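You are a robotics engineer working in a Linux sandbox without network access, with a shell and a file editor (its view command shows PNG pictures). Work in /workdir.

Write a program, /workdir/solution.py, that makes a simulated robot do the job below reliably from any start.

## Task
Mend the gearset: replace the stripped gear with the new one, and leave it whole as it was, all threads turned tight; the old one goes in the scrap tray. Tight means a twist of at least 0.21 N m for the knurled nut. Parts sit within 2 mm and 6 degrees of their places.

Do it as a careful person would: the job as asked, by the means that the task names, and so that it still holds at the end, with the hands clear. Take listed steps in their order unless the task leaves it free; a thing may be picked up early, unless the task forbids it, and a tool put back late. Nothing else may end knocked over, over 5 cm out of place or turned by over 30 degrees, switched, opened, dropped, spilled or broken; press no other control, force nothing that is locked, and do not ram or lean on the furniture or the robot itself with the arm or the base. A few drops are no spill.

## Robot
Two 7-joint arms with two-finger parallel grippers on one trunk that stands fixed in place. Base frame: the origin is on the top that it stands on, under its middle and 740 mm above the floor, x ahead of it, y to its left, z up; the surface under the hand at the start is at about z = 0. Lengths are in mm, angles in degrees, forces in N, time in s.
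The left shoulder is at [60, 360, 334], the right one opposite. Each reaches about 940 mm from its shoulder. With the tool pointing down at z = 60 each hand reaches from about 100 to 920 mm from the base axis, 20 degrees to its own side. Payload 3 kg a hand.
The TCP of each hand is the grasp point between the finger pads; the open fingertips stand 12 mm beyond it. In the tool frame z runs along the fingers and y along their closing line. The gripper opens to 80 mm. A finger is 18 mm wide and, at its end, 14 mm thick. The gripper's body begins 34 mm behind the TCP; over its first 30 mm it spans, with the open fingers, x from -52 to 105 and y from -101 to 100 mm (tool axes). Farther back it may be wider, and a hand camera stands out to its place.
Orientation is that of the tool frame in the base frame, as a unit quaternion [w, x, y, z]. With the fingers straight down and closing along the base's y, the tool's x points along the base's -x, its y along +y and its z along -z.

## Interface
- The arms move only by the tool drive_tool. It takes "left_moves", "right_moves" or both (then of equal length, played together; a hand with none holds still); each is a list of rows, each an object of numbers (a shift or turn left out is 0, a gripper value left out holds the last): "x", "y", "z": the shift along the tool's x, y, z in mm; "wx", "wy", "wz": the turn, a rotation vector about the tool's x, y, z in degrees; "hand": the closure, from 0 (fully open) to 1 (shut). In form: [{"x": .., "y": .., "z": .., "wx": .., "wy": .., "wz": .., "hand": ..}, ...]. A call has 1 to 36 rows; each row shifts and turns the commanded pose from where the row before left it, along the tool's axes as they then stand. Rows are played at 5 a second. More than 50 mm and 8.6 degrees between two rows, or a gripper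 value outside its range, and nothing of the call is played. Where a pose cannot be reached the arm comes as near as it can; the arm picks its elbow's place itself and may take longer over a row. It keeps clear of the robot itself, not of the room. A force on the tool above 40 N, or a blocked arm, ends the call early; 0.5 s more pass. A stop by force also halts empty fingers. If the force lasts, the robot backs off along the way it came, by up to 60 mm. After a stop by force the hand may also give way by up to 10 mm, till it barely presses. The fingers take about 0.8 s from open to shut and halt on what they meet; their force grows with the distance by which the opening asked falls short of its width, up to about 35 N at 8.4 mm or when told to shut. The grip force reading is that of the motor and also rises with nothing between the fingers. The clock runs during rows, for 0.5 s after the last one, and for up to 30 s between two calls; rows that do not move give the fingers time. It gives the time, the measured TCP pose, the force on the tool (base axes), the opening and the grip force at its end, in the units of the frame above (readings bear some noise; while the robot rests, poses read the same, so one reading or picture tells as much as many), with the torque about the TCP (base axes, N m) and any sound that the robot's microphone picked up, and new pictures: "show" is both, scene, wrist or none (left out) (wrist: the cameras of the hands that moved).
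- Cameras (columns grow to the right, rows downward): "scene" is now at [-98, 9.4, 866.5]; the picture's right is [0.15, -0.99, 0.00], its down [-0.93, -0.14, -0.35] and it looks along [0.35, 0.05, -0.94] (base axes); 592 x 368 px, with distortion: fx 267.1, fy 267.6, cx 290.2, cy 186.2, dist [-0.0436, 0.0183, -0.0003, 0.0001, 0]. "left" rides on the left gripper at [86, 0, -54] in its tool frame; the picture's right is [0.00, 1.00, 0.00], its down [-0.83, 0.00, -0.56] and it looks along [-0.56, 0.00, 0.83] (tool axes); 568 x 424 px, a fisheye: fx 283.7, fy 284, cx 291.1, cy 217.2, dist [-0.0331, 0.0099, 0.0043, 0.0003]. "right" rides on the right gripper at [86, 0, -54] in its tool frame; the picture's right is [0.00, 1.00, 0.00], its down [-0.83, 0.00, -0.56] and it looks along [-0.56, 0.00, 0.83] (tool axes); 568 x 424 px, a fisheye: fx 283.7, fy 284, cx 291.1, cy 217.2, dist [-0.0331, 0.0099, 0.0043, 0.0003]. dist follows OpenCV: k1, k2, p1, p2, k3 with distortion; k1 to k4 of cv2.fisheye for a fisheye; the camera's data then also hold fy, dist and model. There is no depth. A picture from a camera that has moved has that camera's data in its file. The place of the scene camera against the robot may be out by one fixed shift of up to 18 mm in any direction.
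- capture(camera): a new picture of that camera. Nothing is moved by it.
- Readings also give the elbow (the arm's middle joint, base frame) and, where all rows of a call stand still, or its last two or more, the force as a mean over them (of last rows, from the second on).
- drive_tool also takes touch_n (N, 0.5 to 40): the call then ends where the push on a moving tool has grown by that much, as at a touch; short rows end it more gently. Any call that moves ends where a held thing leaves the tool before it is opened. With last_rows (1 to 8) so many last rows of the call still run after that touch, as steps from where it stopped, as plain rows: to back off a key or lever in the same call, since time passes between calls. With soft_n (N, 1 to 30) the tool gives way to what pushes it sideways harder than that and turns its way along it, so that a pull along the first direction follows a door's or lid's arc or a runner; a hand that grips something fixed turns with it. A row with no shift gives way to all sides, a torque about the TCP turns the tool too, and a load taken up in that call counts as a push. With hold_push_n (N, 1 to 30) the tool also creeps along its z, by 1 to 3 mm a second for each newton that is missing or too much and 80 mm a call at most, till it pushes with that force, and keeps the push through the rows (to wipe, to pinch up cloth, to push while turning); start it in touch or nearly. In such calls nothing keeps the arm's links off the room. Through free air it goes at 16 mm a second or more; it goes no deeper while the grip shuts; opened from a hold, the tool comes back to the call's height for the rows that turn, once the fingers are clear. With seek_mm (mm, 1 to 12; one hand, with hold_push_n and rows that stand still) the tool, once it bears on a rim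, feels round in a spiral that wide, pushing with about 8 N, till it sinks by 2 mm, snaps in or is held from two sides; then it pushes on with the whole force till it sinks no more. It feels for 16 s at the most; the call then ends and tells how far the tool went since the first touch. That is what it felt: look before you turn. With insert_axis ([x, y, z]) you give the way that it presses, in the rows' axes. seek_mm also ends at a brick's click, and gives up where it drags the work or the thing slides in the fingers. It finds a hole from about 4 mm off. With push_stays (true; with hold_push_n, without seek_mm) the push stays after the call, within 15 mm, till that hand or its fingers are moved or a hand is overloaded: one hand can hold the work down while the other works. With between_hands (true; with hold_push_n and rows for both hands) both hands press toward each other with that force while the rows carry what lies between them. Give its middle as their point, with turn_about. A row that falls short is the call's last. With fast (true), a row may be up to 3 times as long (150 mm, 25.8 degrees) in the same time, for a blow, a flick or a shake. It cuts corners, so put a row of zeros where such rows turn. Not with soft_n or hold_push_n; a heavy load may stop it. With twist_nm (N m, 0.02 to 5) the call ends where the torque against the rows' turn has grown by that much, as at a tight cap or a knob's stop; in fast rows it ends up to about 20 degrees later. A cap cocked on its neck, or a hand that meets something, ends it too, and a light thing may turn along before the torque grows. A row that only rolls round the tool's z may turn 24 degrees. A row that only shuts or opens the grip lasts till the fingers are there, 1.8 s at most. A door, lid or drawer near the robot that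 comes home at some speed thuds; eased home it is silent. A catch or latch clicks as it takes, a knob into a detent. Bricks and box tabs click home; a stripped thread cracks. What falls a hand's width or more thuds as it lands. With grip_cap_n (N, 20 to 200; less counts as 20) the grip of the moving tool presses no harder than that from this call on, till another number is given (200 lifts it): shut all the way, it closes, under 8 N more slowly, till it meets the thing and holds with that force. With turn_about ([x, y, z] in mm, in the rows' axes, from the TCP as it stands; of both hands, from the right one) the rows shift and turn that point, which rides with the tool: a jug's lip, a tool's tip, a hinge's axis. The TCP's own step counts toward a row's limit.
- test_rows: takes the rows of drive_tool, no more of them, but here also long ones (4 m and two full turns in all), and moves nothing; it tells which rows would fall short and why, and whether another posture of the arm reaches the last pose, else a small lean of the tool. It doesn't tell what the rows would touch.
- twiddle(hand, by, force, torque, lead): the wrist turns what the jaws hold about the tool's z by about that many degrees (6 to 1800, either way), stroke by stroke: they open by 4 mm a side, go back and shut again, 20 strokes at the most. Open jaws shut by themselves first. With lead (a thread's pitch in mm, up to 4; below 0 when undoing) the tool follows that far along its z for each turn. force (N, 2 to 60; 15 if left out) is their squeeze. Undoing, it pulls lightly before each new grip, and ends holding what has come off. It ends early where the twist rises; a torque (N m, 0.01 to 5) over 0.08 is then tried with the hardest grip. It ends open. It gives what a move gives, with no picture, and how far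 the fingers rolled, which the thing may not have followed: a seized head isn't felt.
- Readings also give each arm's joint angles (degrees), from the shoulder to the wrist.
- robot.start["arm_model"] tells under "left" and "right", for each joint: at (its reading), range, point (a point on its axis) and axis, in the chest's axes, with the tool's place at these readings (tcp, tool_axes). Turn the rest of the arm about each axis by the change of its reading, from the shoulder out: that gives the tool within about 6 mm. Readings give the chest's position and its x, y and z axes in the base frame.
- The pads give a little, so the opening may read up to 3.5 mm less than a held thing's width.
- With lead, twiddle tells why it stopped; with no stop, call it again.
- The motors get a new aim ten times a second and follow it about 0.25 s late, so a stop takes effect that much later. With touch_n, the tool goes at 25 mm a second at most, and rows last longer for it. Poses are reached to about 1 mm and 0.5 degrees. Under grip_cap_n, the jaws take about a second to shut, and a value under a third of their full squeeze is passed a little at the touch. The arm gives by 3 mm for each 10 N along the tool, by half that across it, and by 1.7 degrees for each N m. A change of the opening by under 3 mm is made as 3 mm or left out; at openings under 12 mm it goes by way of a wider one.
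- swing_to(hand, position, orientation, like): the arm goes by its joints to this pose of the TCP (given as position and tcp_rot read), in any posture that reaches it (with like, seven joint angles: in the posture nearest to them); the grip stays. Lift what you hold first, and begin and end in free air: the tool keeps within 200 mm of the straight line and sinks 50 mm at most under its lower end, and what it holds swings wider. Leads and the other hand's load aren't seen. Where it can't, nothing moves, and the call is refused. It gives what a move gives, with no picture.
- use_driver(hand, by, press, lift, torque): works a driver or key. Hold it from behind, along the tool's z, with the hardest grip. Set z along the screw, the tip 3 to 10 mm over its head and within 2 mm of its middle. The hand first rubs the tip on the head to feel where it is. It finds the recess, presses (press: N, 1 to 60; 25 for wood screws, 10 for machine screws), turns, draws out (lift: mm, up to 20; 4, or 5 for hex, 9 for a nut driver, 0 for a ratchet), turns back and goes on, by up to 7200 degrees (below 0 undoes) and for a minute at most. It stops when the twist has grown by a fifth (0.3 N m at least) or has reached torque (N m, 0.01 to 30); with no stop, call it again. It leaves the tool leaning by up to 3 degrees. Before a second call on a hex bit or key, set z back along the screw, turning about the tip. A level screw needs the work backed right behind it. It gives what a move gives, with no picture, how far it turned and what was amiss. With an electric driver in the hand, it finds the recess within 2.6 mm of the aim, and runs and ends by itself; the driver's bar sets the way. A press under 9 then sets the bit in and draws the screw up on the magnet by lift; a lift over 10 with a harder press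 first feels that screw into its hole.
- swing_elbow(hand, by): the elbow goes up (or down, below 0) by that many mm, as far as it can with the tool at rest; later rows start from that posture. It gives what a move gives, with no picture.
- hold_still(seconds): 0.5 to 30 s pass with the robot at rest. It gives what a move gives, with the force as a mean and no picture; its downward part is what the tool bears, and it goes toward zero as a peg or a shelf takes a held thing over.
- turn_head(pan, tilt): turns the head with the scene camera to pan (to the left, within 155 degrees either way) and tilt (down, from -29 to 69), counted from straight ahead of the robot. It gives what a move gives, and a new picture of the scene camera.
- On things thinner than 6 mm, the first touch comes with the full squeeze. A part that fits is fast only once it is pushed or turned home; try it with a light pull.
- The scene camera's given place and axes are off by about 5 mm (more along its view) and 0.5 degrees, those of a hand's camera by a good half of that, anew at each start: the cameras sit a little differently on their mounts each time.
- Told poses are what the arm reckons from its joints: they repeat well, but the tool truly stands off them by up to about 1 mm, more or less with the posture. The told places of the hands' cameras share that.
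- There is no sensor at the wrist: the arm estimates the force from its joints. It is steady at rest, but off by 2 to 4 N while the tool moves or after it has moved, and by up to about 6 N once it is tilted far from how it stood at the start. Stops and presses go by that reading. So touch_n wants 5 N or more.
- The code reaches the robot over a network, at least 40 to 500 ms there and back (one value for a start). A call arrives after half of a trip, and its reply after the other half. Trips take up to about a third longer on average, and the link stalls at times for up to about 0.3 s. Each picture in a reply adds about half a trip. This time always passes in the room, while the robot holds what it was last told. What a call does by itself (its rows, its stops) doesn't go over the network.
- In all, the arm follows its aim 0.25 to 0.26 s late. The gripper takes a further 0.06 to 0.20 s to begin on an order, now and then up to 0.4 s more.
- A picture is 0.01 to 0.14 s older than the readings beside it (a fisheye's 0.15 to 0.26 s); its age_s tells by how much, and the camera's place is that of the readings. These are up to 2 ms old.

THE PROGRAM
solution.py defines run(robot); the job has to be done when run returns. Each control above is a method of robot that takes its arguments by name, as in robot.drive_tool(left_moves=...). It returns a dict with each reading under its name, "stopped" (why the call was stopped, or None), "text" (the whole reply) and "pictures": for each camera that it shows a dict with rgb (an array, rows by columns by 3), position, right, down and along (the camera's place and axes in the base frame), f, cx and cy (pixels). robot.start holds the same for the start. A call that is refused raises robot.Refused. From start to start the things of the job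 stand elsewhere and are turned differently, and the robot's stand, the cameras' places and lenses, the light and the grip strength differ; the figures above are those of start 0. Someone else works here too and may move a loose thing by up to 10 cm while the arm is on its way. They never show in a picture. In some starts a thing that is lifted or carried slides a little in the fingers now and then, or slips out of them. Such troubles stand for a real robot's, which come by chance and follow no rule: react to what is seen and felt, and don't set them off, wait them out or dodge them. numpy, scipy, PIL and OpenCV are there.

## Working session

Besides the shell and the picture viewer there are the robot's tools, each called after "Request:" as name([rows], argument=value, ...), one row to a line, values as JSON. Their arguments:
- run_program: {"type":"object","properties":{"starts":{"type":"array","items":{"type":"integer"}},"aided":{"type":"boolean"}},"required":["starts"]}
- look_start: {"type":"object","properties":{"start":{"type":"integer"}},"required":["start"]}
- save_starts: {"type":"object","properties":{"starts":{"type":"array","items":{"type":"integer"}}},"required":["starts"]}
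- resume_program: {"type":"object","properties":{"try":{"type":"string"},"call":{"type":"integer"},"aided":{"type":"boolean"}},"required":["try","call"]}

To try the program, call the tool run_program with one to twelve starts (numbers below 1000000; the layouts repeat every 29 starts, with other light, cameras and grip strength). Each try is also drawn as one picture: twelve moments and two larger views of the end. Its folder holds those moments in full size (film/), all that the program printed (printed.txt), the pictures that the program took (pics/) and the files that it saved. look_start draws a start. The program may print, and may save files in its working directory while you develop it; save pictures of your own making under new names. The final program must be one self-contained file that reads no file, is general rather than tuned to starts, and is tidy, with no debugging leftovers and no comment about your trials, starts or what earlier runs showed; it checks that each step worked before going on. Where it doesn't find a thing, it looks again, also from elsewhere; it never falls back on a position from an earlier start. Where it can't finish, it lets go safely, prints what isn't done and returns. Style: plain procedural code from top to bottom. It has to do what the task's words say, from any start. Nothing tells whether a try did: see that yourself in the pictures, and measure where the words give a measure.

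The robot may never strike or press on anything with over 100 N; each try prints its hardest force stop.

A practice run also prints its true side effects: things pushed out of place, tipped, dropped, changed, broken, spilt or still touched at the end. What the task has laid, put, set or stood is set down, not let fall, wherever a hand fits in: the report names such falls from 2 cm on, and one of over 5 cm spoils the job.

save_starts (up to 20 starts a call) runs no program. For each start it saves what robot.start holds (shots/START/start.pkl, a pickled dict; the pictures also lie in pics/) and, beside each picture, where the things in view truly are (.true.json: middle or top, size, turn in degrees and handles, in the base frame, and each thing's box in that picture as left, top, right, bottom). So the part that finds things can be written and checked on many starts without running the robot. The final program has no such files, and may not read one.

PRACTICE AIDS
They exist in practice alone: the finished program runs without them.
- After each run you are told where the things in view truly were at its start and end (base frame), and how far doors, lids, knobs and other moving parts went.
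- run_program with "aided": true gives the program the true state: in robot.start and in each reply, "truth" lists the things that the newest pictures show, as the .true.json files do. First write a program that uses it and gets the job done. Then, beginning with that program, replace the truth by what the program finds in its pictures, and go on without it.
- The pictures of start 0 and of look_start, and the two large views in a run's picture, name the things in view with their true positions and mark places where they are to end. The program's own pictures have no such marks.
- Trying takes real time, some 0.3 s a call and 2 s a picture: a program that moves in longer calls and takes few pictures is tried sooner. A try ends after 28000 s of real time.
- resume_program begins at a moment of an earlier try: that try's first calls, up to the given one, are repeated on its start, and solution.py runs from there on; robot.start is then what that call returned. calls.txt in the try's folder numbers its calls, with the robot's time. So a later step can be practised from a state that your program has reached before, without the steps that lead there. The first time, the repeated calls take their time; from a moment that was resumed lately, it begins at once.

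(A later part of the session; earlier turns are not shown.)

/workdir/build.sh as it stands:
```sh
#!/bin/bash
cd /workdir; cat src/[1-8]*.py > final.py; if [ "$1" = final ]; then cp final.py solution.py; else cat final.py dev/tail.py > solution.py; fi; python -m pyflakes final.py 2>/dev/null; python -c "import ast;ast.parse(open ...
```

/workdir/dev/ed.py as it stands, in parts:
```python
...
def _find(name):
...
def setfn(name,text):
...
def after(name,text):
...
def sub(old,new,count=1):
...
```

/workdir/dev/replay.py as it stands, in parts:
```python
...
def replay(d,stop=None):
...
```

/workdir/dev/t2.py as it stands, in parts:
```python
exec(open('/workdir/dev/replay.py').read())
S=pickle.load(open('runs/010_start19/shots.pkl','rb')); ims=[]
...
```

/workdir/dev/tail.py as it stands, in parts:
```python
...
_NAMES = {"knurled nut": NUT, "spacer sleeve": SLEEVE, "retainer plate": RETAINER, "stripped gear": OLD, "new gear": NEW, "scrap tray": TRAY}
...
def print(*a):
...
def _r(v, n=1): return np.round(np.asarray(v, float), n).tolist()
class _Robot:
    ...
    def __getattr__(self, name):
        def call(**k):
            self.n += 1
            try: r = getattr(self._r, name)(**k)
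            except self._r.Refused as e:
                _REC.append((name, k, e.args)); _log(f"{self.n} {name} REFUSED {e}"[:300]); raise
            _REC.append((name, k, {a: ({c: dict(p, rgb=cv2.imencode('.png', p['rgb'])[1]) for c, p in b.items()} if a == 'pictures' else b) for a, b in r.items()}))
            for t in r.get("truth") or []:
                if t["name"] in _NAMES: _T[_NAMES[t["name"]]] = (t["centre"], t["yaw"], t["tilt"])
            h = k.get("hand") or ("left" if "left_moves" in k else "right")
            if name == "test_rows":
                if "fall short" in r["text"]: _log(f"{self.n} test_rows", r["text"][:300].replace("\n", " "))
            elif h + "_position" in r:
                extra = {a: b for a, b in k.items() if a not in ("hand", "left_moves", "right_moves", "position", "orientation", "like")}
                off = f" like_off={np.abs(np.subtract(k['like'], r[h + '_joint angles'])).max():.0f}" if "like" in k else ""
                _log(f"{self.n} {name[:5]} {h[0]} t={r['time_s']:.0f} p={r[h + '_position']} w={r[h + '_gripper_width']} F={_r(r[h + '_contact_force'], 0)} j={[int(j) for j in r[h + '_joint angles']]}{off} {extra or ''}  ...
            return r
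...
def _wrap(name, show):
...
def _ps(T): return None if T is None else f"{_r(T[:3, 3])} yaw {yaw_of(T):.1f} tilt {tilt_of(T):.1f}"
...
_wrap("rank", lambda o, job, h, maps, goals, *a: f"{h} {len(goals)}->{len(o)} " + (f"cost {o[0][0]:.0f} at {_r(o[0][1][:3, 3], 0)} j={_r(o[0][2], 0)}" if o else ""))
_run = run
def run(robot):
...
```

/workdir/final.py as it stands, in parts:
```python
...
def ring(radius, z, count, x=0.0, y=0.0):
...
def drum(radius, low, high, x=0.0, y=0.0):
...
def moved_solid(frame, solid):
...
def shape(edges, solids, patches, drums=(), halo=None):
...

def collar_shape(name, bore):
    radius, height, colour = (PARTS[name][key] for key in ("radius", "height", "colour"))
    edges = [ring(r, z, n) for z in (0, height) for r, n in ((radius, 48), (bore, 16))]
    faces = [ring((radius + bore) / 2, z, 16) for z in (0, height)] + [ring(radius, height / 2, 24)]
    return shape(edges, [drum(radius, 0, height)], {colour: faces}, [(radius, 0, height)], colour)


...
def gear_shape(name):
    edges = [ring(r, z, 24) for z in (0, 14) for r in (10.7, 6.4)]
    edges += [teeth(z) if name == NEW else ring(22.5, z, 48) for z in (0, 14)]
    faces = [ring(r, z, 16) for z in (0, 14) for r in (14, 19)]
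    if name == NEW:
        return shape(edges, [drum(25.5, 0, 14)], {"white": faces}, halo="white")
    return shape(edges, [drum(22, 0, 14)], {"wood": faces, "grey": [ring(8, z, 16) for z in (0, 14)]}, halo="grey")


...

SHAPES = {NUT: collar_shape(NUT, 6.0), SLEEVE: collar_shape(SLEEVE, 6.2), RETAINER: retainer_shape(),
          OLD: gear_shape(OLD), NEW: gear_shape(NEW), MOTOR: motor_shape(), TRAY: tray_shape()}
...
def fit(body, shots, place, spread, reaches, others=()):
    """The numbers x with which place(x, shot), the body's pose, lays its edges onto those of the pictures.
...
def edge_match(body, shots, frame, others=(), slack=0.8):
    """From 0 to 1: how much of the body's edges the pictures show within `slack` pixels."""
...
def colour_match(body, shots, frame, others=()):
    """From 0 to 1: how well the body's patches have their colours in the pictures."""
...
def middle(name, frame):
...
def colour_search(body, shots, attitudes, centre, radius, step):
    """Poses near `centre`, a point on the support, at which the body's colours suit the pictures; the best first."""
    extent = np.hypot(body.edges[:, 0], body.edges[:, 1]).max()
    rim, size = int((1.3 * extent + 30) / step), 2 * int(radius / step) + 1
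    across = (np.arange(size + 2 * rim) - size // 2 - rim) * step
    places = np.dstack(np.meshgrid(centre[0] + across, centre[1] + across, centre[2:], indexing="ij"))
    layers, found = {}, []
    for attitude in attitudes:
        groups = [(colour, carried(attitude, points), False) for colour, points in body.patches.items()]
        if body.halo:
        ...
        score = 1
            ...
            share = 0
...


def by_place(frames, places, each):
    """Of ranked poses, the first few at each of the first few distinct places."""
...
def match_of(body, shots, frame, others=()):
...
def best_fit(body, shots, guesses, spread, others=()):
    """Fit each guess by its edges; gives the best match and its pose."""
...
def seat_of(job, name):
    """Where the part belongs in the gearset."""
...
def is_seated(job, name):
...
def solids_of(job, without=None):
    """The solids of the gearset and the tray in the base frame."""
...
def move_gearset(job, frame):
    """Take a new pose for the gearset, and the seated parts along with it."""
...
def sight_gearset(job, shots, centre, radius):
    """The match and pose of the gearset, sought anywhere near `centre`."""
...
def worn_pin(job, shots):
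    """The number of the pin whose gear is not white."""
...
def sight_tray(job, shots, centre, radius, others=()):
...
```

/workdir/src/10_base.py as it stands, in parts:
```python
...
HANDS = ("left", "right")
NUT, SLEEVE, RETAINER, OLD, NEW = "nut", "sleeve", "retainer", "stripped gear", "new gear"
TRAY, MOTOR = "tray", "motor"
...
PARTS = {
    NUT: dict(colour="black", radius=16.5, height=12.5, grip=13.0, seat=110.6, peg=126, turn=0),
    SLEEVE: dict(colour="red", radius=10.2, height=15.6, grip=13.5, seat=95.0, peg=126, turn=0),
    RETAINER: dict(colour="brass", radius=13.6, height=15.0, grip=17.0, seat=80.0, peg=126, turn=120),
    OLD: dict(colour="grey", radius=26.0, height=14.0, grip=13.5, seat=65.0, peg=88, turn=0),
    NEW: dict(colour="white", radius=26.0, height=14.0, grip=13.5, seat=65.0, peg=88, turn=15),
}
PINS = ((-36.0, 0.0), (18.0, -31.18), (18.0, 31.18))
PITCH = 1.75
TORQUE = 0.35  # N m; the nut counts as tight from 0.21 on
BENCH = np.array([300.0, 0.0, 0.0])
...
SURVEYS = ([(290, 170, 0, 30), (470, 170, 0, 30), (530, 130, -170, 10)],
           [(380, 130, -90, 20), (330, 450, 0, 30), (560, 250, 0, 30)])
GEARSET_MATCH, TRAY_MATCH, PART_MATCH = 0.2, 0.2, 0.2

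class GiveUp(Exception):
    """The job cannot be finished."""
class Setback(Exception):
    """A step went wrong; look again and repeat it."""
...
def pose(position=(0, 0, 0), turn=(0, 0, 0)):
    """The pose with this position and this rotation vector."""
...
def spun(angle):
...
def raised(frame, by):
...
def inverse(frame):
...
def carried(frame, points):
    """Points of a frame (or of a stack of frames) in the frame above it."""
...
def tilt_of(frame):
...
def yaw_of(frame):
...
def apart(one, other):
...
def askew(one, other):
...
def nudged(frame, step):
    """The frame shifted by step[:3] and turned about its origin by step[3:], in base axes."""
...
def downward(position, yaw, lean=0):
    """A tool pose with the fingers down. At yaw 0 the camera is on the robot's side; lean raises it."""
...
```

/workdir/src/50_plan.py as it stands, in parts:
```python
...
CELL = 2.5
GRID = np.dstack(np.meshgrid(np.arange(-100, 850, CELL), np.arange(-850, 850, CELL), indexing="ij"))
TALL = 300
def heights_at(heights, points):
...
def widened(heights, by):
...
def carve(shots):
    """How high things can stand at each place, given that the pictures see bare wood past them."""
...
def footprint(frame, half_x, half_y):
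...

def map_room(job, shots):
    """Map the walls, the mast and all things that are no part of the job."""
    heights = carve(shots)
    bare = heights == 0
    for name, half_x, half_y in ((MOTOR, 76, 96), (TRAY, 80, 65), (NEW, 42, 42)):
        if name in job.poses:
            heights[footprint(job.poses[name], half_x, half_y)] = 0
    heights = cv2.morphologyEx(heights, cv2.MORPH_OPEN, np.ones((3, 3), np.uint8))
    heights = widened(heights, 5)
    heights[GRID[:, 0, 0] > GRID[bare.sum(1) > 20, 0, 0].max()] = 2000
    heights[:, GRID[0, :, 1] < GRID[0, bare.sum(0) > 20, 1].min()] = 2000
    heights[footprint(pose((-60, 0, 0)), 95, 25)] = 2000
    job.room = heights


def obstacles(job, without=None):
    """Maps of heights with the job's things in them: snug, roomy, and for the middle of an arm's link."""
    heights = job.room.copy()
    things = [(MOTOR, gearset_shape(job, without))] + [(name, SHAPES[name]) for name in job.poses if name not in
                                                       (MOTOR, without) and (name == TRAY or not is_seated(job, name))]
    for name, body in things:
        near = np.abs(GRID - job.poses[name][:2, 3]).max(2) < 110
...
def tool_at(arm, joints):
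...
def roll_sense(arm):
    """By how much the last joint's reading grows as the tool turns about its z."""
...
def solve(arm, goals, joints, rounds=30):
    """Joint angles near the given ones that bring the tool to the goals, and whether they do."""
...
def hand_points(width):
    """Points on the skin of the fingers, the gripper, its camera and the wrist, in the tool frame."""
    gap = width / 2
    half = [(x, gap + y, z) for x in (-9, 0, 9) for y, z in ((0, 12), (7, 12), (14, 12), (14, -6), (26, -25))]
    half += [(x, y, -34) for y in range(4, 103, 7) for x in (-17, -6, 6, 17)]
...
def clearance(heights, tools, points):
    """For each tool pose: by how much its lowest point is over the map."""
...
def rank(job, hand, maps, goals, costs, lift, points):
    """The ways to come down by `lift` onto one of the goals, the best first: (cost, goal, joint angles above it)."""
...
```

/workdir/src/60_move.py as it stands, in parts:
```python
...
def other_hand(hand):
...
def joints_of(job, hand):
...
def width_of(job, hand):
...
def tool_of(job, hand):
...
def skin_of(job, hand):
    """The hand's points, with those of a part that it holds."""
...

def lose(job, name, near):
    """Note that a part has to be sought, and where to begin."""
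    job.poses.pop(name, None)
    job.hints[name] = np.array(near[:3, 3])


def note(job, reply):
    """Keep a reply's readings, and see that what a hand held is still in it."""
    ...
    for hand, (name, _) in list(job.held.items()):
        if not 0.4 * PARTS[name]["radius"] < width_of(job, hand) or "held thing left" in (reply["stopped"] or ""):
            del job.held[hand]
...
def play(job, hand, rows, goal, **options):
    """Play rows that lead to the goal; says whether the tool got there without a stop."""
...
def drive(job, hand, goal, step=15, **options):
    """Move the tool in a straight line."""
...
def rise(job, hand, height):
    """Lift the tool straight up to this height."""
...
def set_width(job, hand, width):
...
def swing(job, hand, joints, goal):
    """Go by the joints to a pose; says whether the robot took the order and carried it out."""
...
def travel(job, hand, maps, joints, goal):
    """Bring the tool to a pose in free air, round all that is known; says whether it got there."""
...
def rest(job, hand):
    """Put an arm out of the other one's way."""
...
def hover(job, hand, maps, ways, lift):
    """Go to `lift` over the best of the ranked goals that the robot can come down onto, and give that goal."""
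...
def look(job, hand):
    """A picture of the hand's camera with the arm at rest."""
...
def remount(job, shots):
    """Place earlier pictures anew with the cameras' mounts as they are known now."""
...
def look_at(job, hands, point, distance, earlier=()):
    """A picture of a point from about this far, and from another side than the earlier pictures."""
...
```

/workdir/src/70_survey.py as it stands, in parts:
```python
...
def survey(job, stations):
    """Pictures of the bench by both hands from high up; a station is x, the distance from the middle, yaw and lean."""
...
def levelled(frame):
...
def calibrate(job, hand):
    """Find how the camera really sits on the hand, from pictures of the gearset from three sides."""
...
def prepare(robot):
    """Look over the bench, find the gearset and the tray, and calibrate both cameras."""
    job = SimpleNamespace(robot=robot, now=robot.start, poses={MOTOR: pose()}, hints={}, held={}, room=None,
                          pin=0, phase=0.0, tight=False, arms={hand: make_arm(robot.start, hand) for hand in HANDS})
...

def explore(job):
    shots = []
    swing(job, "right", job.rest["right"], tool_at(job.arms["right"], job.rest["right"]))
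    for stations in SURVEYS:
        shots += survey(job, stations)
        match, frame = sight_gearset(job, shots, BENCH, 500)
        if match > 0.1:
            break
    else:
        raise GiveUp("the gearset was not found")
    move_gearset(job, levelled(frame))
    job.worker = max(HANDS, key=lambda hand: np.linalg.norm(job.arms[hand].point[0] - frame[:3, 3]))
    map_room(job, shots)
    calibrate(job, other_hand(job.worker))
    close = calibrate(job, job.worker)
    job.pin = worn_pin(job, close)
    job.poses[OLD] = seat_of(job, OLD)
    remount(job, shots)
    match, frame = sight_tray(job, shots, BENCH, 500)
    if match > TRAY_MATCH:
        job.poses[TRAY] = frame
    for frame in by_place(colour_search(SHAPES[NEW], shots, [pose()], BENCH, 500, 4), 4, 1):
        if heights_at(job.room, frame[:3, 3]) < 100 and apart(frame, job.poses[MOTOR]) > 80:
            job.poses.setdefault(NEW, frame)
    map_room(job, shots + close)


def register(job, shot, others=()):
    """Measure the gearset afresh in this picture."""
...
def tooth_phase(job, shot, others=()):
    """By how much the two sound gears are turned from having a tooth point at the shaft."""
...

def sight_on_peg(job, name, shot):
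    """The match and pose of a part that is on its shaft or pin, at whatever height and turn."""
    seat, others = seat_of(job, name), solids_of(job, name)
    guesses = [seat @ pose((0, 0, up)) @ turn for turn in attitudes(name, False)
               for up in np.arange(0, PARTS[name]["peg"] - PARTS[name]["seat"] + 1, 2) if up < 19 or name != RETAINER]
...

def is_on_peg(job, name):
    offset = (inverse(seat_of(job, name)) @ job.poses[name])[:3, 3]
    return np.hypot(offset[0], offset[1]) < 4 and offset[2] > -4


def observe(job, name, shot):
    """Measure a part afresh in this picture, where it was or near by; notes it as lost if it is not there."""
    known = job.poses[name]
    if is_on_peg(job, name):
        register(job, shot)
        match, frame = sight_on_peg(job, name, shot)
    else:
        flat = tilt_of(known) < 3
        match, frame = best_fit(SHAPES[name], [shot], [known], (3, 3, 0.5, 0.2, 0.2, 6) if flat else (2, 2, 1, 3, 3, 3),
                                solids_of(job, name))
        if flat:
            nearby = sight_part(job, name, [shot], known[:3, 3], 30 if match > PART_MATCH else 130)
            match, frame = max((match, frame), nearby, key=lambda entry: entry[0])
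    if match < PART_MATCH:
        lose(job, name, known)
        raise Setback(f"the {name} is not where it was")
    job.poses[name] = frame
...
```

```bash
cd /workdir; python - <<'EOF'
import sys; sys.path.insert(0,'dev')
from ed import *
sub('''PINS = (''','''SIDED = (NUT, RETAINER)  # these have a right way up
PINS = (''')
setfn('collar_shape','''
def sleeve_shape():
    edges = [ring(r, z, n) for z in (0, 15.6) for r, n in ((10.2, 48), (6.2, 16))]
    faces = [ring(8.2, z, 16) for z in (0, 15.6)] + [ring(10.2, 7.8, 24)]
    return shape(edges, [drum(10.2, 0, 15.6)], {"red": faces}, [(10.2, 0, 15.6)], "red")


def nut_shape():
    edges = [ring(16.5, z, 48) for z in (2.6, 12.4)] + [ring(6.2, z, 24) for z in (0, 12.5)] + [ring(10, 0, 24)]
    faces = [ring(12, z, 16) for z in (2.6, 12.5)] + [ring(16.5, 7.5, 24)]
    return shape(edges, [drum(16.5, 2.6, 12.5), drum(10, 0, 4)], {"black": faces}, [(16.4, 2.6, 12.4)], "black")
''')
sub("NUT: collar_shape(NUT, 6.0), SLEEVE: collar_shape(SLEEVE, 6.2)","NUT: nut_shape(), SLEEVE: sleeve_shape()")
sub("edges = [ring(r, z, 24) for z in (0, 14) for r in (10.7, 6.4)]","edges = [ring(r, z, 24) for z in (-0.2, 14.2) for r in (9.2 if name == NEW else 10.7, 6.4)]")
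sub("for y, z in ((0, 12), (7, 12), (14, 12), (14, -6), (26, -25))]","for y, z in ((0, 12.7), (7, 12.7), (14, 12.7), (14, -6), (26, -25))]")
sub('dict(colour="black", ','dict('); sub('dict(colour="red", ','dict('); sub('dict(colour="brass", ','dict('); sub('dict(colour="grey", ','dict('); sub('dict(colour="white", ','dict(')

after('middle','''
def turned_over(name):
    return pose((0, 0, PARTS[name]["height"]), (180, 0, 0))


def slant_of(frame):
    """How far a part is from lying flat, on either face."""
    return min(tilt_of(frame), 180 - tilt_of(frame))


def laid_flat(name, frame, floor):
    """The pose that a part takes when it settles on a floor at this height."""
    flat = pose((*middle(name, frame)[:2], floor), (0, 0, yaw_of(frame)))
    return flat @ turned_over(name) if name in SIDED and frame[2, 2] < 0 else flat


def extent_of(body):
    return np.hypot(body.edges[:, 0], body.edges[:, 1]).max()
''')
sub("    extent = np.hypot(body.edges[:, 0], body.edges[:, 1]).max()\n","    extent = extent_of(body)\n")
setfn('attitudes','''
def attitudes(name, tilts):
    """The ways in which a part may lie at these tilts, as poses over the origin of its support."""
    found = []
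    for tilt in tilts:
        for heading in range(0, 360, 30) if tilt % 180 else (0,):
            for spin in range(0, 120, 10) if name == RETAINER else (0,):
                frame = spun(heading) @ pose(turn=(tilt, 0, 0)) @ spun(spin)
                depth = carried(frame, SHAPES[name].edges[:, :3])[:, 2].min()
                found.append(pose(-np.array([*middle(name, frame)[:2], depth])) @ frame)
    return found
''')
setfn('sight_part','''
def fit_part(name, shots, guesses, spread, others):
    """Like best_fit, with a second pass for the turn about the part's own axis."""
    match, frame = best_fit(SHAPES[name], shots, guesses, spread, others)
    if frame is None or not PARTS[name]["turn"]:
        return match, frame
    return best_fit(SHAPES[name], shots, [frame @ spun(a) for a in (-5, 0, 5)], np.divide(spread, 2), others)


def sight_flat(job, name, shots, frame, radius):
    """The match and pose of a part that lies flat near this pose, on the same face and floor."""
    floor = middle(name, frame) - (0, 0, PARTS[name]["height"] / 2)
    guesses = colour_search(SHAPES[name], shots, attitudes(name, [0 if frame[2, 2] > 0 else 180]), floor, radius, 2)
    return fit_part(name, shots, [frame] + by_place(guesses, 2, 2), (4, 4, 0.5, 0.2, 0.2, 6), solids_of(job, name))


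def sight_on_peg(job, name, shots):
    """The match and pose of a part that is on its shaft or pin, at whatever height and turn."""
    part, body, seat, others = PARTS[name], SHAPES[name], seat_of(job, name), solids_of(job, name)
    guesses = [seat @ pose((0, 0, up)) @ turn for turn in attitudes(name, (0, 180) if name in SIDED else (0,))
               for up in np.arange(0, min(part["peg"] - part["seat"], 18), 2)]
    guesses.sort(key=lambda guess: -edge_match(body, shots, guess, others, 1.5) * colour_match(body, shots, guess, others))
    return fit_part(name, shots, guesses[:3], (0.2, 0.2, 1.5, 0.7, 0.7, 4), others)


def sight_fallen(job, name, shots, centre, radius):
    """The match and pose of a part that may lie in any way near `centre`, on the bench or on the gearset."""
    body, others, motor = SHAPES[name], solids_of(job, name), job.poses[MOTOR][:3, 3]
    tilts = np.array((0, 20, 40) if name == RETAINER else (0, 20, 40, 65, 90))
    lying = attitudes(name, sorted({*tilts, *(180 - tilts)}) if name in SIDED else tilts)
    guesses = by_place(colour_search(body, shots, lying, centre * (1, 1, 0), radius, 3), 3, 8)
    sightings = []
    if np.linalg.norm((centre - motor)[:2]) < radius:
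        for level in (63, 80):
            guesses += by_place(colour_search(body, shots, lying, motor + (0, 0, level), 66, 3), 3, 5)
        sightings.append(sight_on_peg(job, name, shots))
    guesses = [guess for guess in guesses if is_possible(job, name, guess)]
    match, frame = fit_part(name, shots, guesses, (5, 5, 5, 12, 12, 12), others)
    if frame is not None and is_possible(job, name, frame):
        sightings.append((match - 0.03, frame))
        if slant_of(frame) < 12 and middle(name, frame)[2] < 12:
            sides = [frame, frame @ turned_over(name)] if name in SIDED else [frame]
            sightings += [sight_flat(job, name, shots, laid_flat(name, side, 0), 10) for side in sides]
    return max(sightings, key=lambda entry: entry[0], default=(0.0, None))


def is_possible(job, name, frame):
    """Whether a part can be there: not inside the gearset, in another part's place or in something tall."""
    centre = middle(name, frame)
    others = [middle(other, job.poses[other]) for other in PARTS if other != name and other in job.poses]
    others += list(carried(job.poses[MOTOR], np.array([(*pin, 72) for k, pin in enumerate(PINS) if k != job.pin])))
    x, y, z = middle(name, inverse(job.poses[MOTOR]) @ frame)
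    return (np.linalg.norm(others - centre, axis=1).min() > 10 and (np.hypot(x, y) > 55 or z > 60)
            and z > 0 and heights_at(job.room, centre) < 2 * TALL)
''')
setfn('sight_on_peg',_find('sight_on_peg')[2].group(0)) if False else None
s=open('src/70_survey.py').read()
i=s.index('def sight_on_peg'); j=s.index('def is_on_peg'); open('src/70_survey.py','w').write(s[:i]+s[j:])

setfn('map_room','''
def map_room(job, shots):
    """Map the walls, the mast and all things that are no part of the job."""
    heights = carve(shots)
    bare = heights == 0
    heights = widened(cv2.morphologyEx(heights, cv2.MORPH_OPEN, np.ones((3, 3), np.uint8)), 5)
    heights[GRID[:, 0, 0] > GRID[bare.sum(1) > 20, 0, 0].max()] = 2000
    heights[:, GRID[0, :, 1] < GRID[0, bare.sum(0) > 20, 1].min()] = 2000
    heights[footprint(pose((-60, 0, 0)), 95, 25)] = 2000
    job.room = heights
    for name in job.poses:
        unmap(job, name)


def unmap(job, name):
    """Take a thing that is known by its shape out of the map of the room."""
    half_x, half_y = {MOTOR: (60, 80), TRAY: (65, 50)}.get(name, 2 * [extent_of(SHAPES[name])])
    frame = job.poses[name] if name in (MOTOR, TRAY) else pose(middle(name, job.poses[name]))
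    job.room[footprint(frame, half_x + 22, half_y + 22) & (job.room < (TALL if name == MOTOR else 110))] = 0
    job.room = cv2.morphologyEx(job.room, cv2.MORPH_OPEN, np.ones((5, 5), np.uint8))
''')
setfn('explore','''
def explore(job):
    """Look over the bench, find the gearset, the tray and the new gear, and calibrate both cameras."""
    shots = []
    swing(job, "right", job.rest["right"], tool_at(job.arms["right"], job.rest["right"]))
    for stations in SURVEYS:
        shots += survey(job, stations)
        match, frame = sight_gearset(job, shots, BENCH, 500)
        if match > 0.1:
            break
    else:
        raise GiveUp("the gearset was not found")
    move_gearset(job, levelled(frame))
    job.worker = max(HANDS, key=lambda hand: np.linalg.norm(job.arms[hand].point[0] - frame[:3, 3]))
    map_room(job, shots)
    calibrate(job, other_hand(job.worker))
    close = calibrate(job, job.worker)
    job.pin = worn_pin(job, close)
    job.poses[OLD] = seat_of(job, OLD)
    remount(job, shots)
    match, frame = sight_tray(job, shots, BENCH, 500)
    if match > TRAY_MATCH:
        job.poses[TRAY] = frame
    for spot in likely_spots(job, NEW, shots)[:1]:
        job.poses[NEW] = pose(spot)
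    map_room(job, shots + close)
''')
sub('''    """Look over the bench, find the gearset and the tray, and calibrate both cameras."""
''','')
setfn('is_on_peg','''
def is_on_peg(job, name):
    x, y, z = middle(name, inverse(seat_of(job, name)) @ job.poses[name])
    return np.hypot(x, y) < 3 and z > 0 and slant_of(job.poses[name]) < 8
''')
setfn('observe','''
def observe(job, name, shot):
    """Measure a part afresh in this picture, where it was or near by; notes it as lost if it is not there."""
    known = job.poses[name]
    if is_on_peg(job, name):
        register(job, shot)
        match, frame = sight_on_peg(job, name, [shot])
    elif slant_of(known) < 1:
        match, frame = sight_flat(job, name, [shot], known, 24)
    else:
        match, frame = best_fit(SHAPES[name], [shot], [known], (1, 1, 0.7, 2, 2, 2), solids_of(job, name))
    if match < PART_MATCH:
        lose(job, name, known)
        raise Setback(f"the {name} is not where it was")
    job.poses[name] = frame
''')
setfn('search','''
def likely_spots(job, name, shots):
    """Places on the bench at which pictures from afar show the thing's colour, the likeliest first."""
    if name == TRAY:
        return [sight_tray(job, shots, BENCH, 500)[1][:3, 3]]
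    frames = by_place(colour_search(SHAPES[name], shots, attitudes(name, [0]), BENCH, 600, 4), 12, 1)
    return [frame[:3, 3] for frame in frames
            if is_possible(job, name, frame) and heights_at(job.room, frame[:3, 3]) < 70]


def inspect(job, name, spot):
    """Look at a place closely from two sides; says whether the thing was found near it."""
    shots = []
    for _ in range(2):
        shot = look_at(job, HANDS, spot, 200, shots)
        shots += [] if shot is None else [shot]
    if not shots:
        return False
    match, frame = sight_tray(job, shots, spot, 130) if name == TRAY else sight_fallen(job, name, shots, spot, 130)
    found = match > (TRAY_MATCH if name == TRAY else FOUND_MATCH) and np.linalg.norm((frame[:3, 3] - spot)[:2]) < 70
    if found:
        job.poses[name] = frame
        unmap(job, name)
    elif match > 0.1 and np.linalg.norm((frame[:3, 3] - spot)[:2]) >= 70:
        job.hints[name] = frame[:3, 3]
    return found


def search(job, name):
    """Find a thing: near where it was last, on the gearset, then all over the bench."""
    for _ in range(2):
        if name in job.hints and inspect(job, name, job.hints.pop(name)):
            return
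    for stations in SURVEYS:
        spots = likely_spots(job, name, survey(job, stations))[:3]
        if name != TRAY:
            spots.insert(1, job.poses[MOTOR][:3, 3] + (0, 0, 60))
        for spot in spots:
            if inspect(job, name, spot) or name in job.hints and inspect(job, name, job.hints.pop(name)):
                return
    raise GiveUp(f"the {name} was not found")
''')
sub("GEARSET_MATCH, TRAY_MATCH, PART_MATCH = 0.2, 0.2, 0.2","GEARSET_MATCH, TRAY_MATCH, PART_MATCH, FOUND_MATCH = 0.2, 0.2, 0.2, 0.28")
setfn('lose','''
def lose(job, name, near):
    """Note that a thing has to be sought, and where to begin."""
    job.poses.pop(name, None)
    on_top = np.linalg.norm((near - job.poses[MOTOR])[:2, 3]) < 60
    job.hints[name] = np.array([*near[:2, 3], 60 * on_top])
''')
sub("""        if not 0.4 * PARTS[name]["radius"] < width_of(job, hand) or""","""        if width_of(job, hand) < 0.4 * PARTS[name]["radius"] or""")
EOF
cat > src/80_job.py <<'EOF'

# ---------------------------------------------------------------- taking and laying down

LEANS = (0, -10, -18, 10, 20, 30, 40)
PLAY = 18  # by how much the open fingers are wider than what they take


def by_an_arm(name, frame):
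    """An upside-down retainer is gripped between the end of an arm and the far side of its hub."""
    return name == RETAINER and frame[2, 2] < 0


def span_of(name, frame):
    return 58.0 if by_an_arm(name, frame) else 2 * PARTS[name]["radius"]


def grasps(name, frame, leans):
    """The tool poses that take a part across its middle, and what speaks against each."""
    part, goals, costs = PARTS[name], [], []
    axis = frame[:3, 2] * np.sign(frame[2, 2])
    over = axis if slant_of(frame) < 60 else np.array([0, 0, 1.0])
    turns = np.arange(30, 360, 60) if by_an_arm(name, frame) else np.arange(7.5 * (name == NEW), 360, 15)
    for turn in turns:
        across, centre = (frame @ spun(turn))[:3, 1], middle(name, frame)
        if abs(across[2]) > 0.55:
            continue
        if by_an_arm(name, frame):
            centre = centre + 15.5 * across * (1 if turn % 120 == 90 else -1)
        level = pose()
        level[:3, 1], level[:3, 2] = across, (across * across[2] - (0, 0, 1)) / np.sqrt(1 - across[2] ** 2)
        level[:3, 0] = np.cross(across, level[:3, 2])
        square = np.degrees(np.arctan2(-axis @ level[:3, 0], -axis @ level[:3, 2]))
        for lean in [square] * (abs(square) < 45) + [lean for lean in leans if abs(lean - square) > 4]:
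            for up in (0, 2.5):
                place = centre + over * (part["grip"] - part["height"] / 2 + up)
                goals.append(pose(place) @ level @ pose(turn=(0, lean, 0)))
                costs.append(8 * up + 40 * abs(across[2]) + (lean != square) * (45 + 0.5 * abs(lean - square)))
    return goals, costs


def lift_for(job, name):
    """How far over its place a part is clear of what is round it."""
    on_top = np.linalg.norm((job.poses[name] - job.poses[MOTOR])[:2, 3]) < 70
    return max(25, 148 - middle(name, job.poses[name])[2]) if on_top else 60


def approach(job, name, hands):
    """Bring an open hand down round a part, looking first; `hands` tells what speaks against each hand."""
    for _ in range(3):
        planned, lift, leans = job.poses[name], lift_for(job, name), () if is_on_peg(job, name) else LEANS
        maps, width = obstacles(job, name), span_of(name, planned) + PLAY
        goals, costs = grasps(name, planned, leans)
        ways = {hand: rank(job, hand, maps, goals, np.add(costs, hands[hand]), lift, hand_points(width))
                for hand in hands}
        for hand in sorted((hand for hand in hands if ways[hand]), key=lambda hand: ways[hand][0][0]):
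            set_width(job, hand, width)
            goal = hover(job, hand, obstacles(job), ways[hand], lift)
            if goal is not None:
                break
        else:
            raise GiveUp(f"no hand gets at the {name}")
        observe(job, name, look(job, hand))
        shift = middle(name, job.poses[name]) - middle(name, planned)
        if np.linalg.norm(shift) < 10 and planned[:3, 2] @ job.poses[name][:3, 2] > 0.9:
            goal = min(grasps(name, job.poses[name], leans)[0],
                       key=lambda other: askew(other, goal) + apart(other, pose(shift) @ goal))
            drive(job, hand, raised(goal, lift))
            drive(job, hand, raised(goal, 25), touch_n=15)
            if drive(job, hand, goal, 5, touch_n=10) or apart(job.aim[hand], goal) < 2.5:
                return hand
            rise(job, hand, goal[2, 3] + lift)
            lose(job, name, job.poses[name])
            raise Setback(f"the hand met something on its way down to the {name}")
    raise Setback(f"the {name} does not stay in its place")


def grip(job, hand, name, frame):
    """Shut the fingers; says whether they stand as wide as the part, and opens them again if not."""
    span = span_of(name, frame)
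    set_width(job, hand, 0)
    if -(9 if name == OLD else 4.5) < width_of(job, hand) - span < 2.5:
        return True
    set_width(job, hand, span + PLAY)
    return False


def hold(job, hand, name, frame):
    """Count the part at this pose as held; the fingers have drawn it to their middle."""
    held = inverse(tool_of(job, hand)) @ frame
    if not by_an_arm(name, frame):
        held[1, 3] -= middle(name, held)[1]
    job.poses.pop(name, None)
    job.held[hand] = name, held


def take(job, name, hands):
    """Pick a part up and lift it clear; gives the hand."""
    hand = approach(job, name, hands)
    height = job.aim[hand][2, 3] + lift_for(job, name)
    if not grip(job, hand, name, job.poses[name]):
        rise(job, hand, height)
        lose(job, name, job.poses[name])
        raise Setback(f"the fingers did not close on the {name}")
    hold(job, hand, name, job.poses[name])
    if not rise(job, hand, height):
        release(job, hand, height)
        raise Setback(f"the {name} did not come free")
    return hand


def release(job, hand, height):
    """Let go and draw the hand up to this height."""
    name, frame = job.held.pop(hand)
    job.poses[name] = tool_of(job, hand) @ frame
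    set_width(job, hand, width_of(job, hand) + PLAY)
    rise(job, hand, height)


def measure_hold(job, hand, shot):
    """Measure how the part sits in the fingers, where it may have slid."""
    name, frame = job.held[hand]
    starts = [nudged(frame, (x, 0, z, 0, 0, 0)) for x, z in ((0, 0), (3, 0), (-3, 0), (0, 3), (0, -3), (0, 6))]
    frames = [nudged(start, fit(SHAPES[name], [shot], lambda x, shot: shot.tool @ nudged(start, x),
                                (2, 1, 2, 1, 4, 3), (6, 4, 3, 2, 1.5, 1.5))) for start in starts]
    matches = [match_of(SHAPES[name], [shot], shot.tool @ frame) for frame in frames]
    if max(matches) > PART_MATCH:
        job.held[hand] = name, frames[np.argmax(matches)]
    return max(matches) > PART_MATCH


def held_solids(job, hand):
    name, frame = job.held[hand]
    return [moved_solid(tool_of(job, hand) @ frame, solid) for solid in SHAPES[name].solids]


def ways_down(job, hand, maps, places, costs, lift):
    """The ranked ways to lay the held part, as flat as can be, on one of these places."""
    name, frame = job.held[hand]
    goals, totals = [], []
    square = np.degrees(np.arctan(-frame[0, 2] / frame[2, 2]))
    for lean in [*LEANS, np.clip(-square, -18, 40)]:
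        for yaw in range(0, 360, 15 if len(places) < 30 else 30):
            turn = downward((0, 0, 0), yaw, lean)
            lowest = np.vstack([carried(turn @ frame, SHAPES[name].edges[:, :3]), carried(turn, hand_points(0))])
            frames = np.tile(turn, (len(places), 1, 1))
            frames[:, :3, 3] = places - (*middle(name, turn @ frame)[:2], lowest[:, 2].min() - 0.1)
            goals.append(frames)
            totals.append(costs + 2 * slant_of(turn @ frame) + 60 * (name in SIDED and (turn @ frame)[2, 2] < 0))
    return rank(job, hand, maps, np.vstack(goals), np.concatenate(totals), lift, hand_points(width_of(job, hand) + PLAY))


def set_down(job, hand, goal, lift, floor):
    """Lower the held part till it touches, let go and see how it lies."""
    name = job.held[hand][0]
    if not drive(job, hand, raised(goal, 14), 8, touch_n=10) or (
            not drive(job, hand, raised(goal, -5), 2, touch_n=6) and job.aim[hand][2, 3] > goal[2, 3] + 12):
        rise(job, hand, goal[2, 3] + lift)
        job.room[footprint(levelled(goal), 50, 50)] += 30
        raise Setback(f"something is in the way under the {name}")
    release(job, hand, goal[2, 3] + lift)
    job.poses[name] = laid_flat(name, job.poses[name], floor)
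    observe(job, name, look(job, hand))


def lay_on_bench(job, hand, next_hand):
    """Lay the held part on a free place close by, from where `next_hand` can take it."""
    maps, grid = obstacles(job), GRID[::8, ::8]
    gap = heights_at(CELL * ndimage.distance_transform_edt(maps.snug == 0), grid)
    room = heights_at(CELL * ndimage.distance_transform_edt(maps.snug < 40), grid)
    free = (gap > extent_of(SHAPES[job.held[hand][0]]) + 32) & (grid[..., 0] > 110)
    places = np.column_stack([grid[free], np.zeros(free.sum())])
    costs = 0.1 * np.linalg.norm(places[:, :2] - job.aim[hand][:2, 3], axis=1) + 0.3 * (110 - room[free]).clip(0)
    costs += 0.1 * np.linalg.norm(places - job.poses[MOTOR][:3, 3], axis=1)
    for user in {hand, next_hand}:
        costs += 0.4 * (np.abs(np.linalg.norm(places[:, :2] - job.arms[user].point[0, :2], axis=1) - 500) - 150).clip(0)
    best = np.argsort(costs)[:150]
    goal = hover(job, hand, maps, ways_down(job, hand, maps, places[best], costs[best], 60), 60)
    if goal is None:
        raise GiveUp("there is no free place on the bench")
    set_down(job, hand, goal, 60, 0)


def turn_over(job, giver):
    """Pass a part that is held upside-down to the other hand, which takes it from the far side."""
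    taker, maps = other_hand(giver), obstacles(job)
    name, frame = job.held[giver]
    toward = 90 if giver == "left" else -90
    places = [pose((x, y, z), (0, 0, heading)) @ pose(turn=(toward, 0, 0)) @ spun(turn)
              for x in (220, 280, 340) for y in (-60, 0, 60) for z in (220, 280, 340, 400)
              for heading in (-25, 0, 25) for turn in range(0, 360, 45)]
    offers = rank(job, giver, maps, places, [0.1 * place[2, 3] for place in places], 0, skin_of(job, giver))
    crosswise = [frame @ downward((0, 0, PARTS[name]["grip"] + 1), yaw_of(inverse(frame)) + turn) for turn in (90, -90)]
    goals = [offer @ grasp for _, offer, _ in offers for grasp in crosswise]
    ways = rank(job, taker, maps, goals, np.repeat([cost for cost, _, _ in offers], 2), 0, hand_points(60))
    rest(job, taker)
    for _, goal, joints in ways[:12:3]:
        _, offer, offer_joints = offers[np.argmin([apart(other, goal) + askew(other, goal) for other in goals]) // 2]
        back = goal @ pose((0, 0, -90))
        set_width(job, taker, 2 * PARTS[name]["radius"] + PLAY)
        if travel(job, giver, maps, offer_joints, offer) and travel(
                job, taker, maps, solve(job.arms[taker], back[None], joints[None])[0][0], back):
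            break
    else:
        raise GiveUp(f"the hands cannot meet to turn the {name} over")
    measure_hold(job, giver, look(job, giver))
    part = tool_of(job, giver) @ job.held[giver][1]
    goal = part @ inverse(offer @ frame) @ goal
    drive(job, taker, goal @ pose((0, 0, -30)))
    drive(job, taker, goal, 4, touch_n=8)
    passed = apart(job.aim[taker], goal) < 5 and grip(job, taker, name, pose())
    if passed:
        del job.held[giver]
        job.held[taker] = name, inverse(tool_of(job, taker)) @ part
        set_width(job, giver, width_of(job, giver) + PLAY)
    free = giver if passed else taker
    drive(job, free, job.aim[free] @ pose((0, 0, -90)))
    rest(job, free)


# ---------------------------------------------------------------- the scrap tray

def in_tray(job, name):
    if TRAY not in job.poses:
        return False
    x, y, z = middle(name, inverse(job.poses[TRAY]) @ job.poses[name])
    return abs(x) < 44 and abs(y) < 29 and z < 20


def lay_in_tray(job, hand):
    """Lay the held gear in the tray; says False if this hand cannot get there."""
    maps, planned = obstacles(job), job.poses[TRAY]
    offsets = np.array([(x, y, 0) for x in (-15, 0, 15) for y in (-8, 0, 8)])
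    places = carried(levelled(planned), offsets) + (0, 0, TRAY_FLOOR)
    ways = ways_down(job, hand, maps, places, 0.3 * np.abs(offsets).sum(1), 100)
    goal = hover(job, hand, maps, [way for way in ways if way[0] < 110], 100)
    if goal is None:
        return False
    match, frame = best_fit(SHAPES[TRAY], [look(job, hand)], [planned], (3, 3, 1, 0.1, 0.1, 2),
                            solids_of(job, TRAY) + held_solids(job, hand))
    if match < TRAY_MATCH:
        lose(job, TRAY, planned)
        job.room[footprint(planned, 150, 140)] += 1
        return False
    job.poses[TRAY] = frame
    goal = pose((*(frame - planned)[:2, 3], 0)) @ goal
    drive(job, hand, raised(goal, 50))
    set_down(job, hand, goal, 100, TRAY_FLOOR)
    return True


def scrap(job, name):
    """One move of the stripped gear toward the tray."""
    if TRAY not in job.poses:
        search(job, TRAY)
    spans = {hand: np.linalg.norm(job.arms[hand].point[0, :2] - job.poses[TRAY][:2, 3]) for hand in HANDS}
    better = min(HANDS, key=lambda hand: abs(spans[hand] - 500))
    hand = take(job, name, {hand: 0.3 * max(0, 320 - spans[hand]) + 15 * (hand != job.worker) for hand in HANDS})
    if not lay_in_tray(job, hand):
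        lay_on_bench(job, hand, better)


# ---------------------------------------------------------------- the nut

def roll(job, by, lead, step=20, **options):
    """Turn the working hand clockwise, as seen from above, and let it sink by `lead` for each turn."""
    count, sink = int(abs(by) / step) + 1, lead * by / 360
    goal = job.aim[job.worker] @ pose((0, 0, sink), (0, 0, by))
    return play(job, job.worker, [{"wz": by / count, "z": sink / count}] * count, goal, **options)


def free_roll(job, sense):
    """How far the working hand may turn, up to half a turn, clockwise (sense 1) or against it (-1)."""
    hand, turns = job.worker, sense * np.arange(10, 191, 10)
    wrist = joints_of(job, hand)[6] + roll_sense(job.arms[hand]) * turns
    low, high = job.arms[hand].limits[6]
    tools = np.array([job.aim[hand] @ spun(turn) for turn in turns])
    free = (clearance(job.room, tools, hand_points(60)) > 0) & (wrist > low + 15) & (wrist < high - 15)
    return sense * 10.0 * min(18, np.cumprod(free).sum())


def regrip_nut(job, sense):
    """Open, wind the hand back from a stroke in this sense, and shut it round the nut again."""
    hand = job.worker
    set_width(job, hand, 44)
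    roll(job, free_roll(job, -sense), 0)
    drive(job, hand, downward((*job.poses[MOTOR][:2, 3], job.aim[hand][2, 3]), yaw_of(job.aim[hand]) + 180))
    if not grip(job, hand, NUT, pose()):
        rise(job, hand, 165)
        lose(job, NUT, job.poses[MOTOR])
        raise Setback("the fingers did not close on the nut")


def nut_is_loose(job):
    """Pull lightly at the nut; a loose one stays lifted."""
    hand = job.worker
    start, height = job.aim[hand], tool_of(job, hand)[2, 3]
    drive(job, hand, raised(start, 4), 1)
    if tool_of(job, hand)[2, 3] > height + 2.5:
        return True
    drive(job, hand, start, 1)
    return False


def undo_nut(job):
    """Turn the nut off its thread, stroke by stroke, and lift it clear."""
    hand = approach(job, NUT, {job.worker: 0})
    held = inverse(tool_of(job, hand)) @ job.poses[NUT]
    job.tight = False
    for _ in range(24):
        regrip_nut(job, -1)
        roll(job, free_roll(job, -1), PITCH)
        if nut_is_loose(job):
            hold(job, hand, NUT, tool_of(job, hand) @ held)
            rise(job, hand, 155)
            return hand
    set_width(job, hand, 44)
    rise(job, hand, 165)
    raise Setback("the nut does not come off")


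def tighten_nut(job):
    """Turn the nut, which the hand stands round, down its thread till it is tight."""
    hand = job.worker
    for stroke in range(4):
        regrip_nut(job, 1)
        roll(job, free_roll(job, 1), PITCH, 10)
    print("loose", nut_is_loose(job))
    for _ in range(8):
        job.now = job.robot.twiddle(hand=hand, by=1800, lead=PITCH, force=30, torque=TORQUE)
        job.aim[hand] = tool_of(job, hand)
        if job.now["stopped"]:
            print("twiddle", job.now["stopped"])
            break
        drive(job, hand, downward((*job.poses[MOTOR][:2, 3], job.aim[hand][2, 3]), yaw_of(job.aim[hand]) + 180))
    set_width(job, hand, 50)
    rise(job, hand, 158)
    observe(job, NUT, look(job, hand))
    job.tight = is_seated(job, NUT)


# ---------------------------------------------------------------- taking apart and building up

def either_hand(job):
    return {job.worker: 0, other_hand(job.worker): 45}


def take_off(job, name):
    hand = undo_nut(job) if name == NUT and is_on_peg(job, NUT) else take(job, name, either_hand(job))
    lay_on_bench(job, hand, job.worker)


def is_off(job, name):
    x, y, z = middle(name, inverse(job.poses[MOTOR]) @ job.poses[name])
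    return z < 40 or np.hypot(x, y) > 80


def seat_turns(job, name):
    """The turns about its axis with which the part fits its seat."""
    return np.arange(0, 360, PARTS[name]["turn"] or 15) + (job.phase if name == NEW else 0)


def aim_at_seat(job, hand):
    """Look at the held part and its seat; gives the tool pose, near the present one, that seats it."""
    shot = look(job, hand)
    measure_hold(job, hand, shot)
    name, frame = job.held[hand]
    register(job, shot, held_solids(job, hand))
    seat = pose(seat_of(job, name)[:3, 3], (0, 0, yaw_of(job.poses[MOTOR])))
    if name == NEW:
        job.phase = tooth_phase(job, shot, held_solids(job, hand))
    turns = seat_turns(job, name) if PARTS[name]["turn"] else [yaw_of(inverse(seat) @ shot.tool @ frame)]
    return min((seat @ spun(turn) @ inverse(frame) for turn in turns), key=lambda goal: askew(shot.tool, goal))


def push(job, hand, rows, **options):
    """Press the held part straight down while the rows are played."""
    down = (-job.aim[hand][2, :3]).tolist()
    if "seek_mm" in options:
        options["insert_axis"] = down
    reply = job.robot.drive_tool(**{hand + "_moves": rows}, hold_push_n=10, **options)
    job.aim[hand] = tool_of(SimpleNamespace(now=reply), hand)
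    note(job, reply)


def slide_home(job, hand, goal):
    """Lower the held part onto its peg, feeling for the bore and the turn; says whether it got down to the goal."""
    name = job.held[hand][0]
    drive(job, hand, raised(goal, -1), 2, touch_n=8)
    for _ in range(2):
        if tool_of(job, hand)[2, 3] > goal[2, 3] + 1.5:
            push(job, hand, [{"x": 0}] * 3, seek_mm=3)
        if tool_of(job, hand)[2, 3] > goal[2, 3] + 1.5 and PARTS[name]["turn"]:
            push(job, hand, [{"wz": 0.8 * sense} for sense in [1] * 6 + [-1] * 12 + [1] * 6])
    print("insert", name, round(tool_of(job, hand)[2, 3] - goal[2, 3], 1))
    return tool_of(job, hand)[2, 3] < goal[2, 3] + 2.5


def insert(job, hand):
    """Put the held part on its shaft or pin; says False if the hand still has it."""
    name, frame = job.held[hand]
    part, maps = PARTS[name], obstacles(job)
    lift, stop = 142 - part["seat"], THREAD if name == NUT else 0
    goals = [seat_of(job, name) @ spun(turn) @ inverse(frame) for turn in seat_turns(job, name)]
    ways = rank(job, hand, maps, goals, np.zeros(len(goals)), lift, hand_points(width_of(job, hand) + PLAY) - (0, 0, 2))
    if hover(job, hand, maps, ways, lift) is None:
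        return False
    goal = aim_at_seat(job, hand)
    drive(job, hand, raised(goal, lift))
    drive(job, hand, raised(goal, part["peg"] - part["seat"] + 4), 8, touch_n=10)
    if not slide_home(job, hand, raised(goal, stop)):
        rise(job, hand, goal[2, 3] + lift)
        return False
    if name == NUT:
        job.poses[NUT] = tool_of(job, hand) @ job.held.pop(hand)[1]
        tighten_nut(job)
    else:
        release(job, hand, goal[2, 3] + lift)
        observe(job, name, look(job, hand))
    return True


def put_on(job, name):
    """One move of a part toward its seat."""
    if name == NUT and is_on_peg(job, NUT) and job.poses[NUT][2, 2] > 0:
        approach(job, NUT, {job.worker: 0})
        tighten_nut(job)
        return
    hand = take(job, name, either_hand(job))
    facing = -job.held[hand][1][2, 2] if name in SIDED else abs(job.held[hand][1][2, 2])
    if facing < -0.7:
        turn_over(job, hand)
    elif hand != job.worker or facing < 0.99 or not insert(job, hand):
        lay_on_bench(job, hand, job.worker)


def is_home(job, name):
    return is_seated(job, name) and (name != NUT or job.tight)


def bring(job, name, arrived, move):
    """Repeat a move of a part, looking for it where need be, till it has arrived."""
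    for _ in range(14):
        try:
            for hand in list(job.held):
                lay_on_bench(job, hand, job.worker)
            if name not in job.poses:
                search(job, name)
            if arrived(job, name):
                return
            move(job, name)
        except Setback as trouble:
            print("Setback:", trouble)
    raise GiveUp(f"the {name} could not be brought to its place")


def mend(job):
    explore(job)
    for name in (NUT, SLEEVE, RETAINER):
        bring(job, name, is_off, take_off)
    bring(job, OLD, in_tray, scrap)
    for name in (NEW, RETAINER, SLEEVE, NUT):
        bring(job, name, is_home, put_on)
    rest(job, job.worker)


def run(robot):
    job = prepare(robot)
    try:
        mend(job)
        print("The gearset is mended.")
    except GiveUp as trouble:
        print("Not done:", trouble)
EOF
python - <<'EOF'
import sys; sys.path.insert(0,'dev')
from ed import *
sub("PITCH = 1.75\n","PITCH, THREAD = 1.75, 10.5  # of the nut: its way for each turn, and its whole way on the thread\nTRAY_FLOOR = 4.0\n")
s=open('dev/tail.py').read()
s=s.replace('''            h = k.get("hand") or''','''            held = ""
            if "job" in _T:
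                for hh, (nm, fr) in _T["job"].held.items():
                    if nm in _T and hh + "_position" in r and any(_NAMES.get(t["name"]) == nm for t in r.get("truth") or []):
                        tl = tool_of(SimpleNamespace(now=r), hh); held += f" in={_r(carried(inverse(tl), np.array(_T[nm][0]))[0], 0)}/{_T[nm][2]}"
            h = k.get("hand") or''')
s=s.replace("{off} {extra or ''} {(r['stopped'] or '')[:110]}","{off}{held} {extra or ''} {(r['stopped'] or '')[:160]}")
s=s.replace('_run = run','''_wrap("prepare", lambda o, *a: _T.__setitem__("job", o))
_wrap("inspect", lambda o, job, name, spot: f"{name} at {_r(spot, 0)} {o} {_ps(job.poses.get(name))} true {_T.get(name)}")
_run = run''')
open('dev/tail.py','w').write(s)
EOF
./build.sh; cat > dev/t1.py <<'EOF'
exec(open('/workdir/dev/replay.py').read())
t=time.time(); job=replay('013_start3',150); print(time.time()-t, {k:v[:3,3] for k,v in job.poses.items()})
EOF
python dev/t1.py
```

```text
1662 final.pyTraceback (most recent call last):
  File "/workdir/dev/t1.py", line 2, in <module>
    t=time.time(); job=replay('013_start3',150); print(time.time()-t, {k:v[:3,3] for k,v in job.poses.items()})
                       ~~~~~~^^^^^^^^^^^^^^^^^^
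  File "<string>", line 21, in replay
  File "/workdir/src/80_job.py", line 459, in mend
    bring(job, name, is_off, take_off)
    ~~~~~^^^^^^^^^^^^^^^^^^^^^^^^^^^^^
  File "/workdir/src/80_job.py", line 450, in bring
    move(job, name)
    ~~~~^^^^^^^^^^^
  File "/workdir/src/80_job.py", line 348, in take_off
    hand = undo_nut(job) if name == NUT and is_on_peg(job, NUT) else take(job, name, either_hand(job))
           ~~~~~~~~^^^^^
  File "/workdir/src/80_job.py", line 306, in undo_nut
    hand = approach(job, NUT, {job.worker: 0})
  File "/workdir/src/80_job.py", line 52, in approach
    goals, costs = grasps(name, planned, leans)
                   ~~~~~~^^^^^^^^^^^^^^^^^^^^^^
  File "/workdir/src/80_job.py", line 33, in grasps
    for lean in [square] * (abs(square) < 45) + [lean for lean in leans if abs(lean - square) > 4]:
                ~~~~~~~~~^~~~~~~~~~~~~~~~~~~~
TypeError: can't multiply sequence by non-int of type 'numpy.bool'
```

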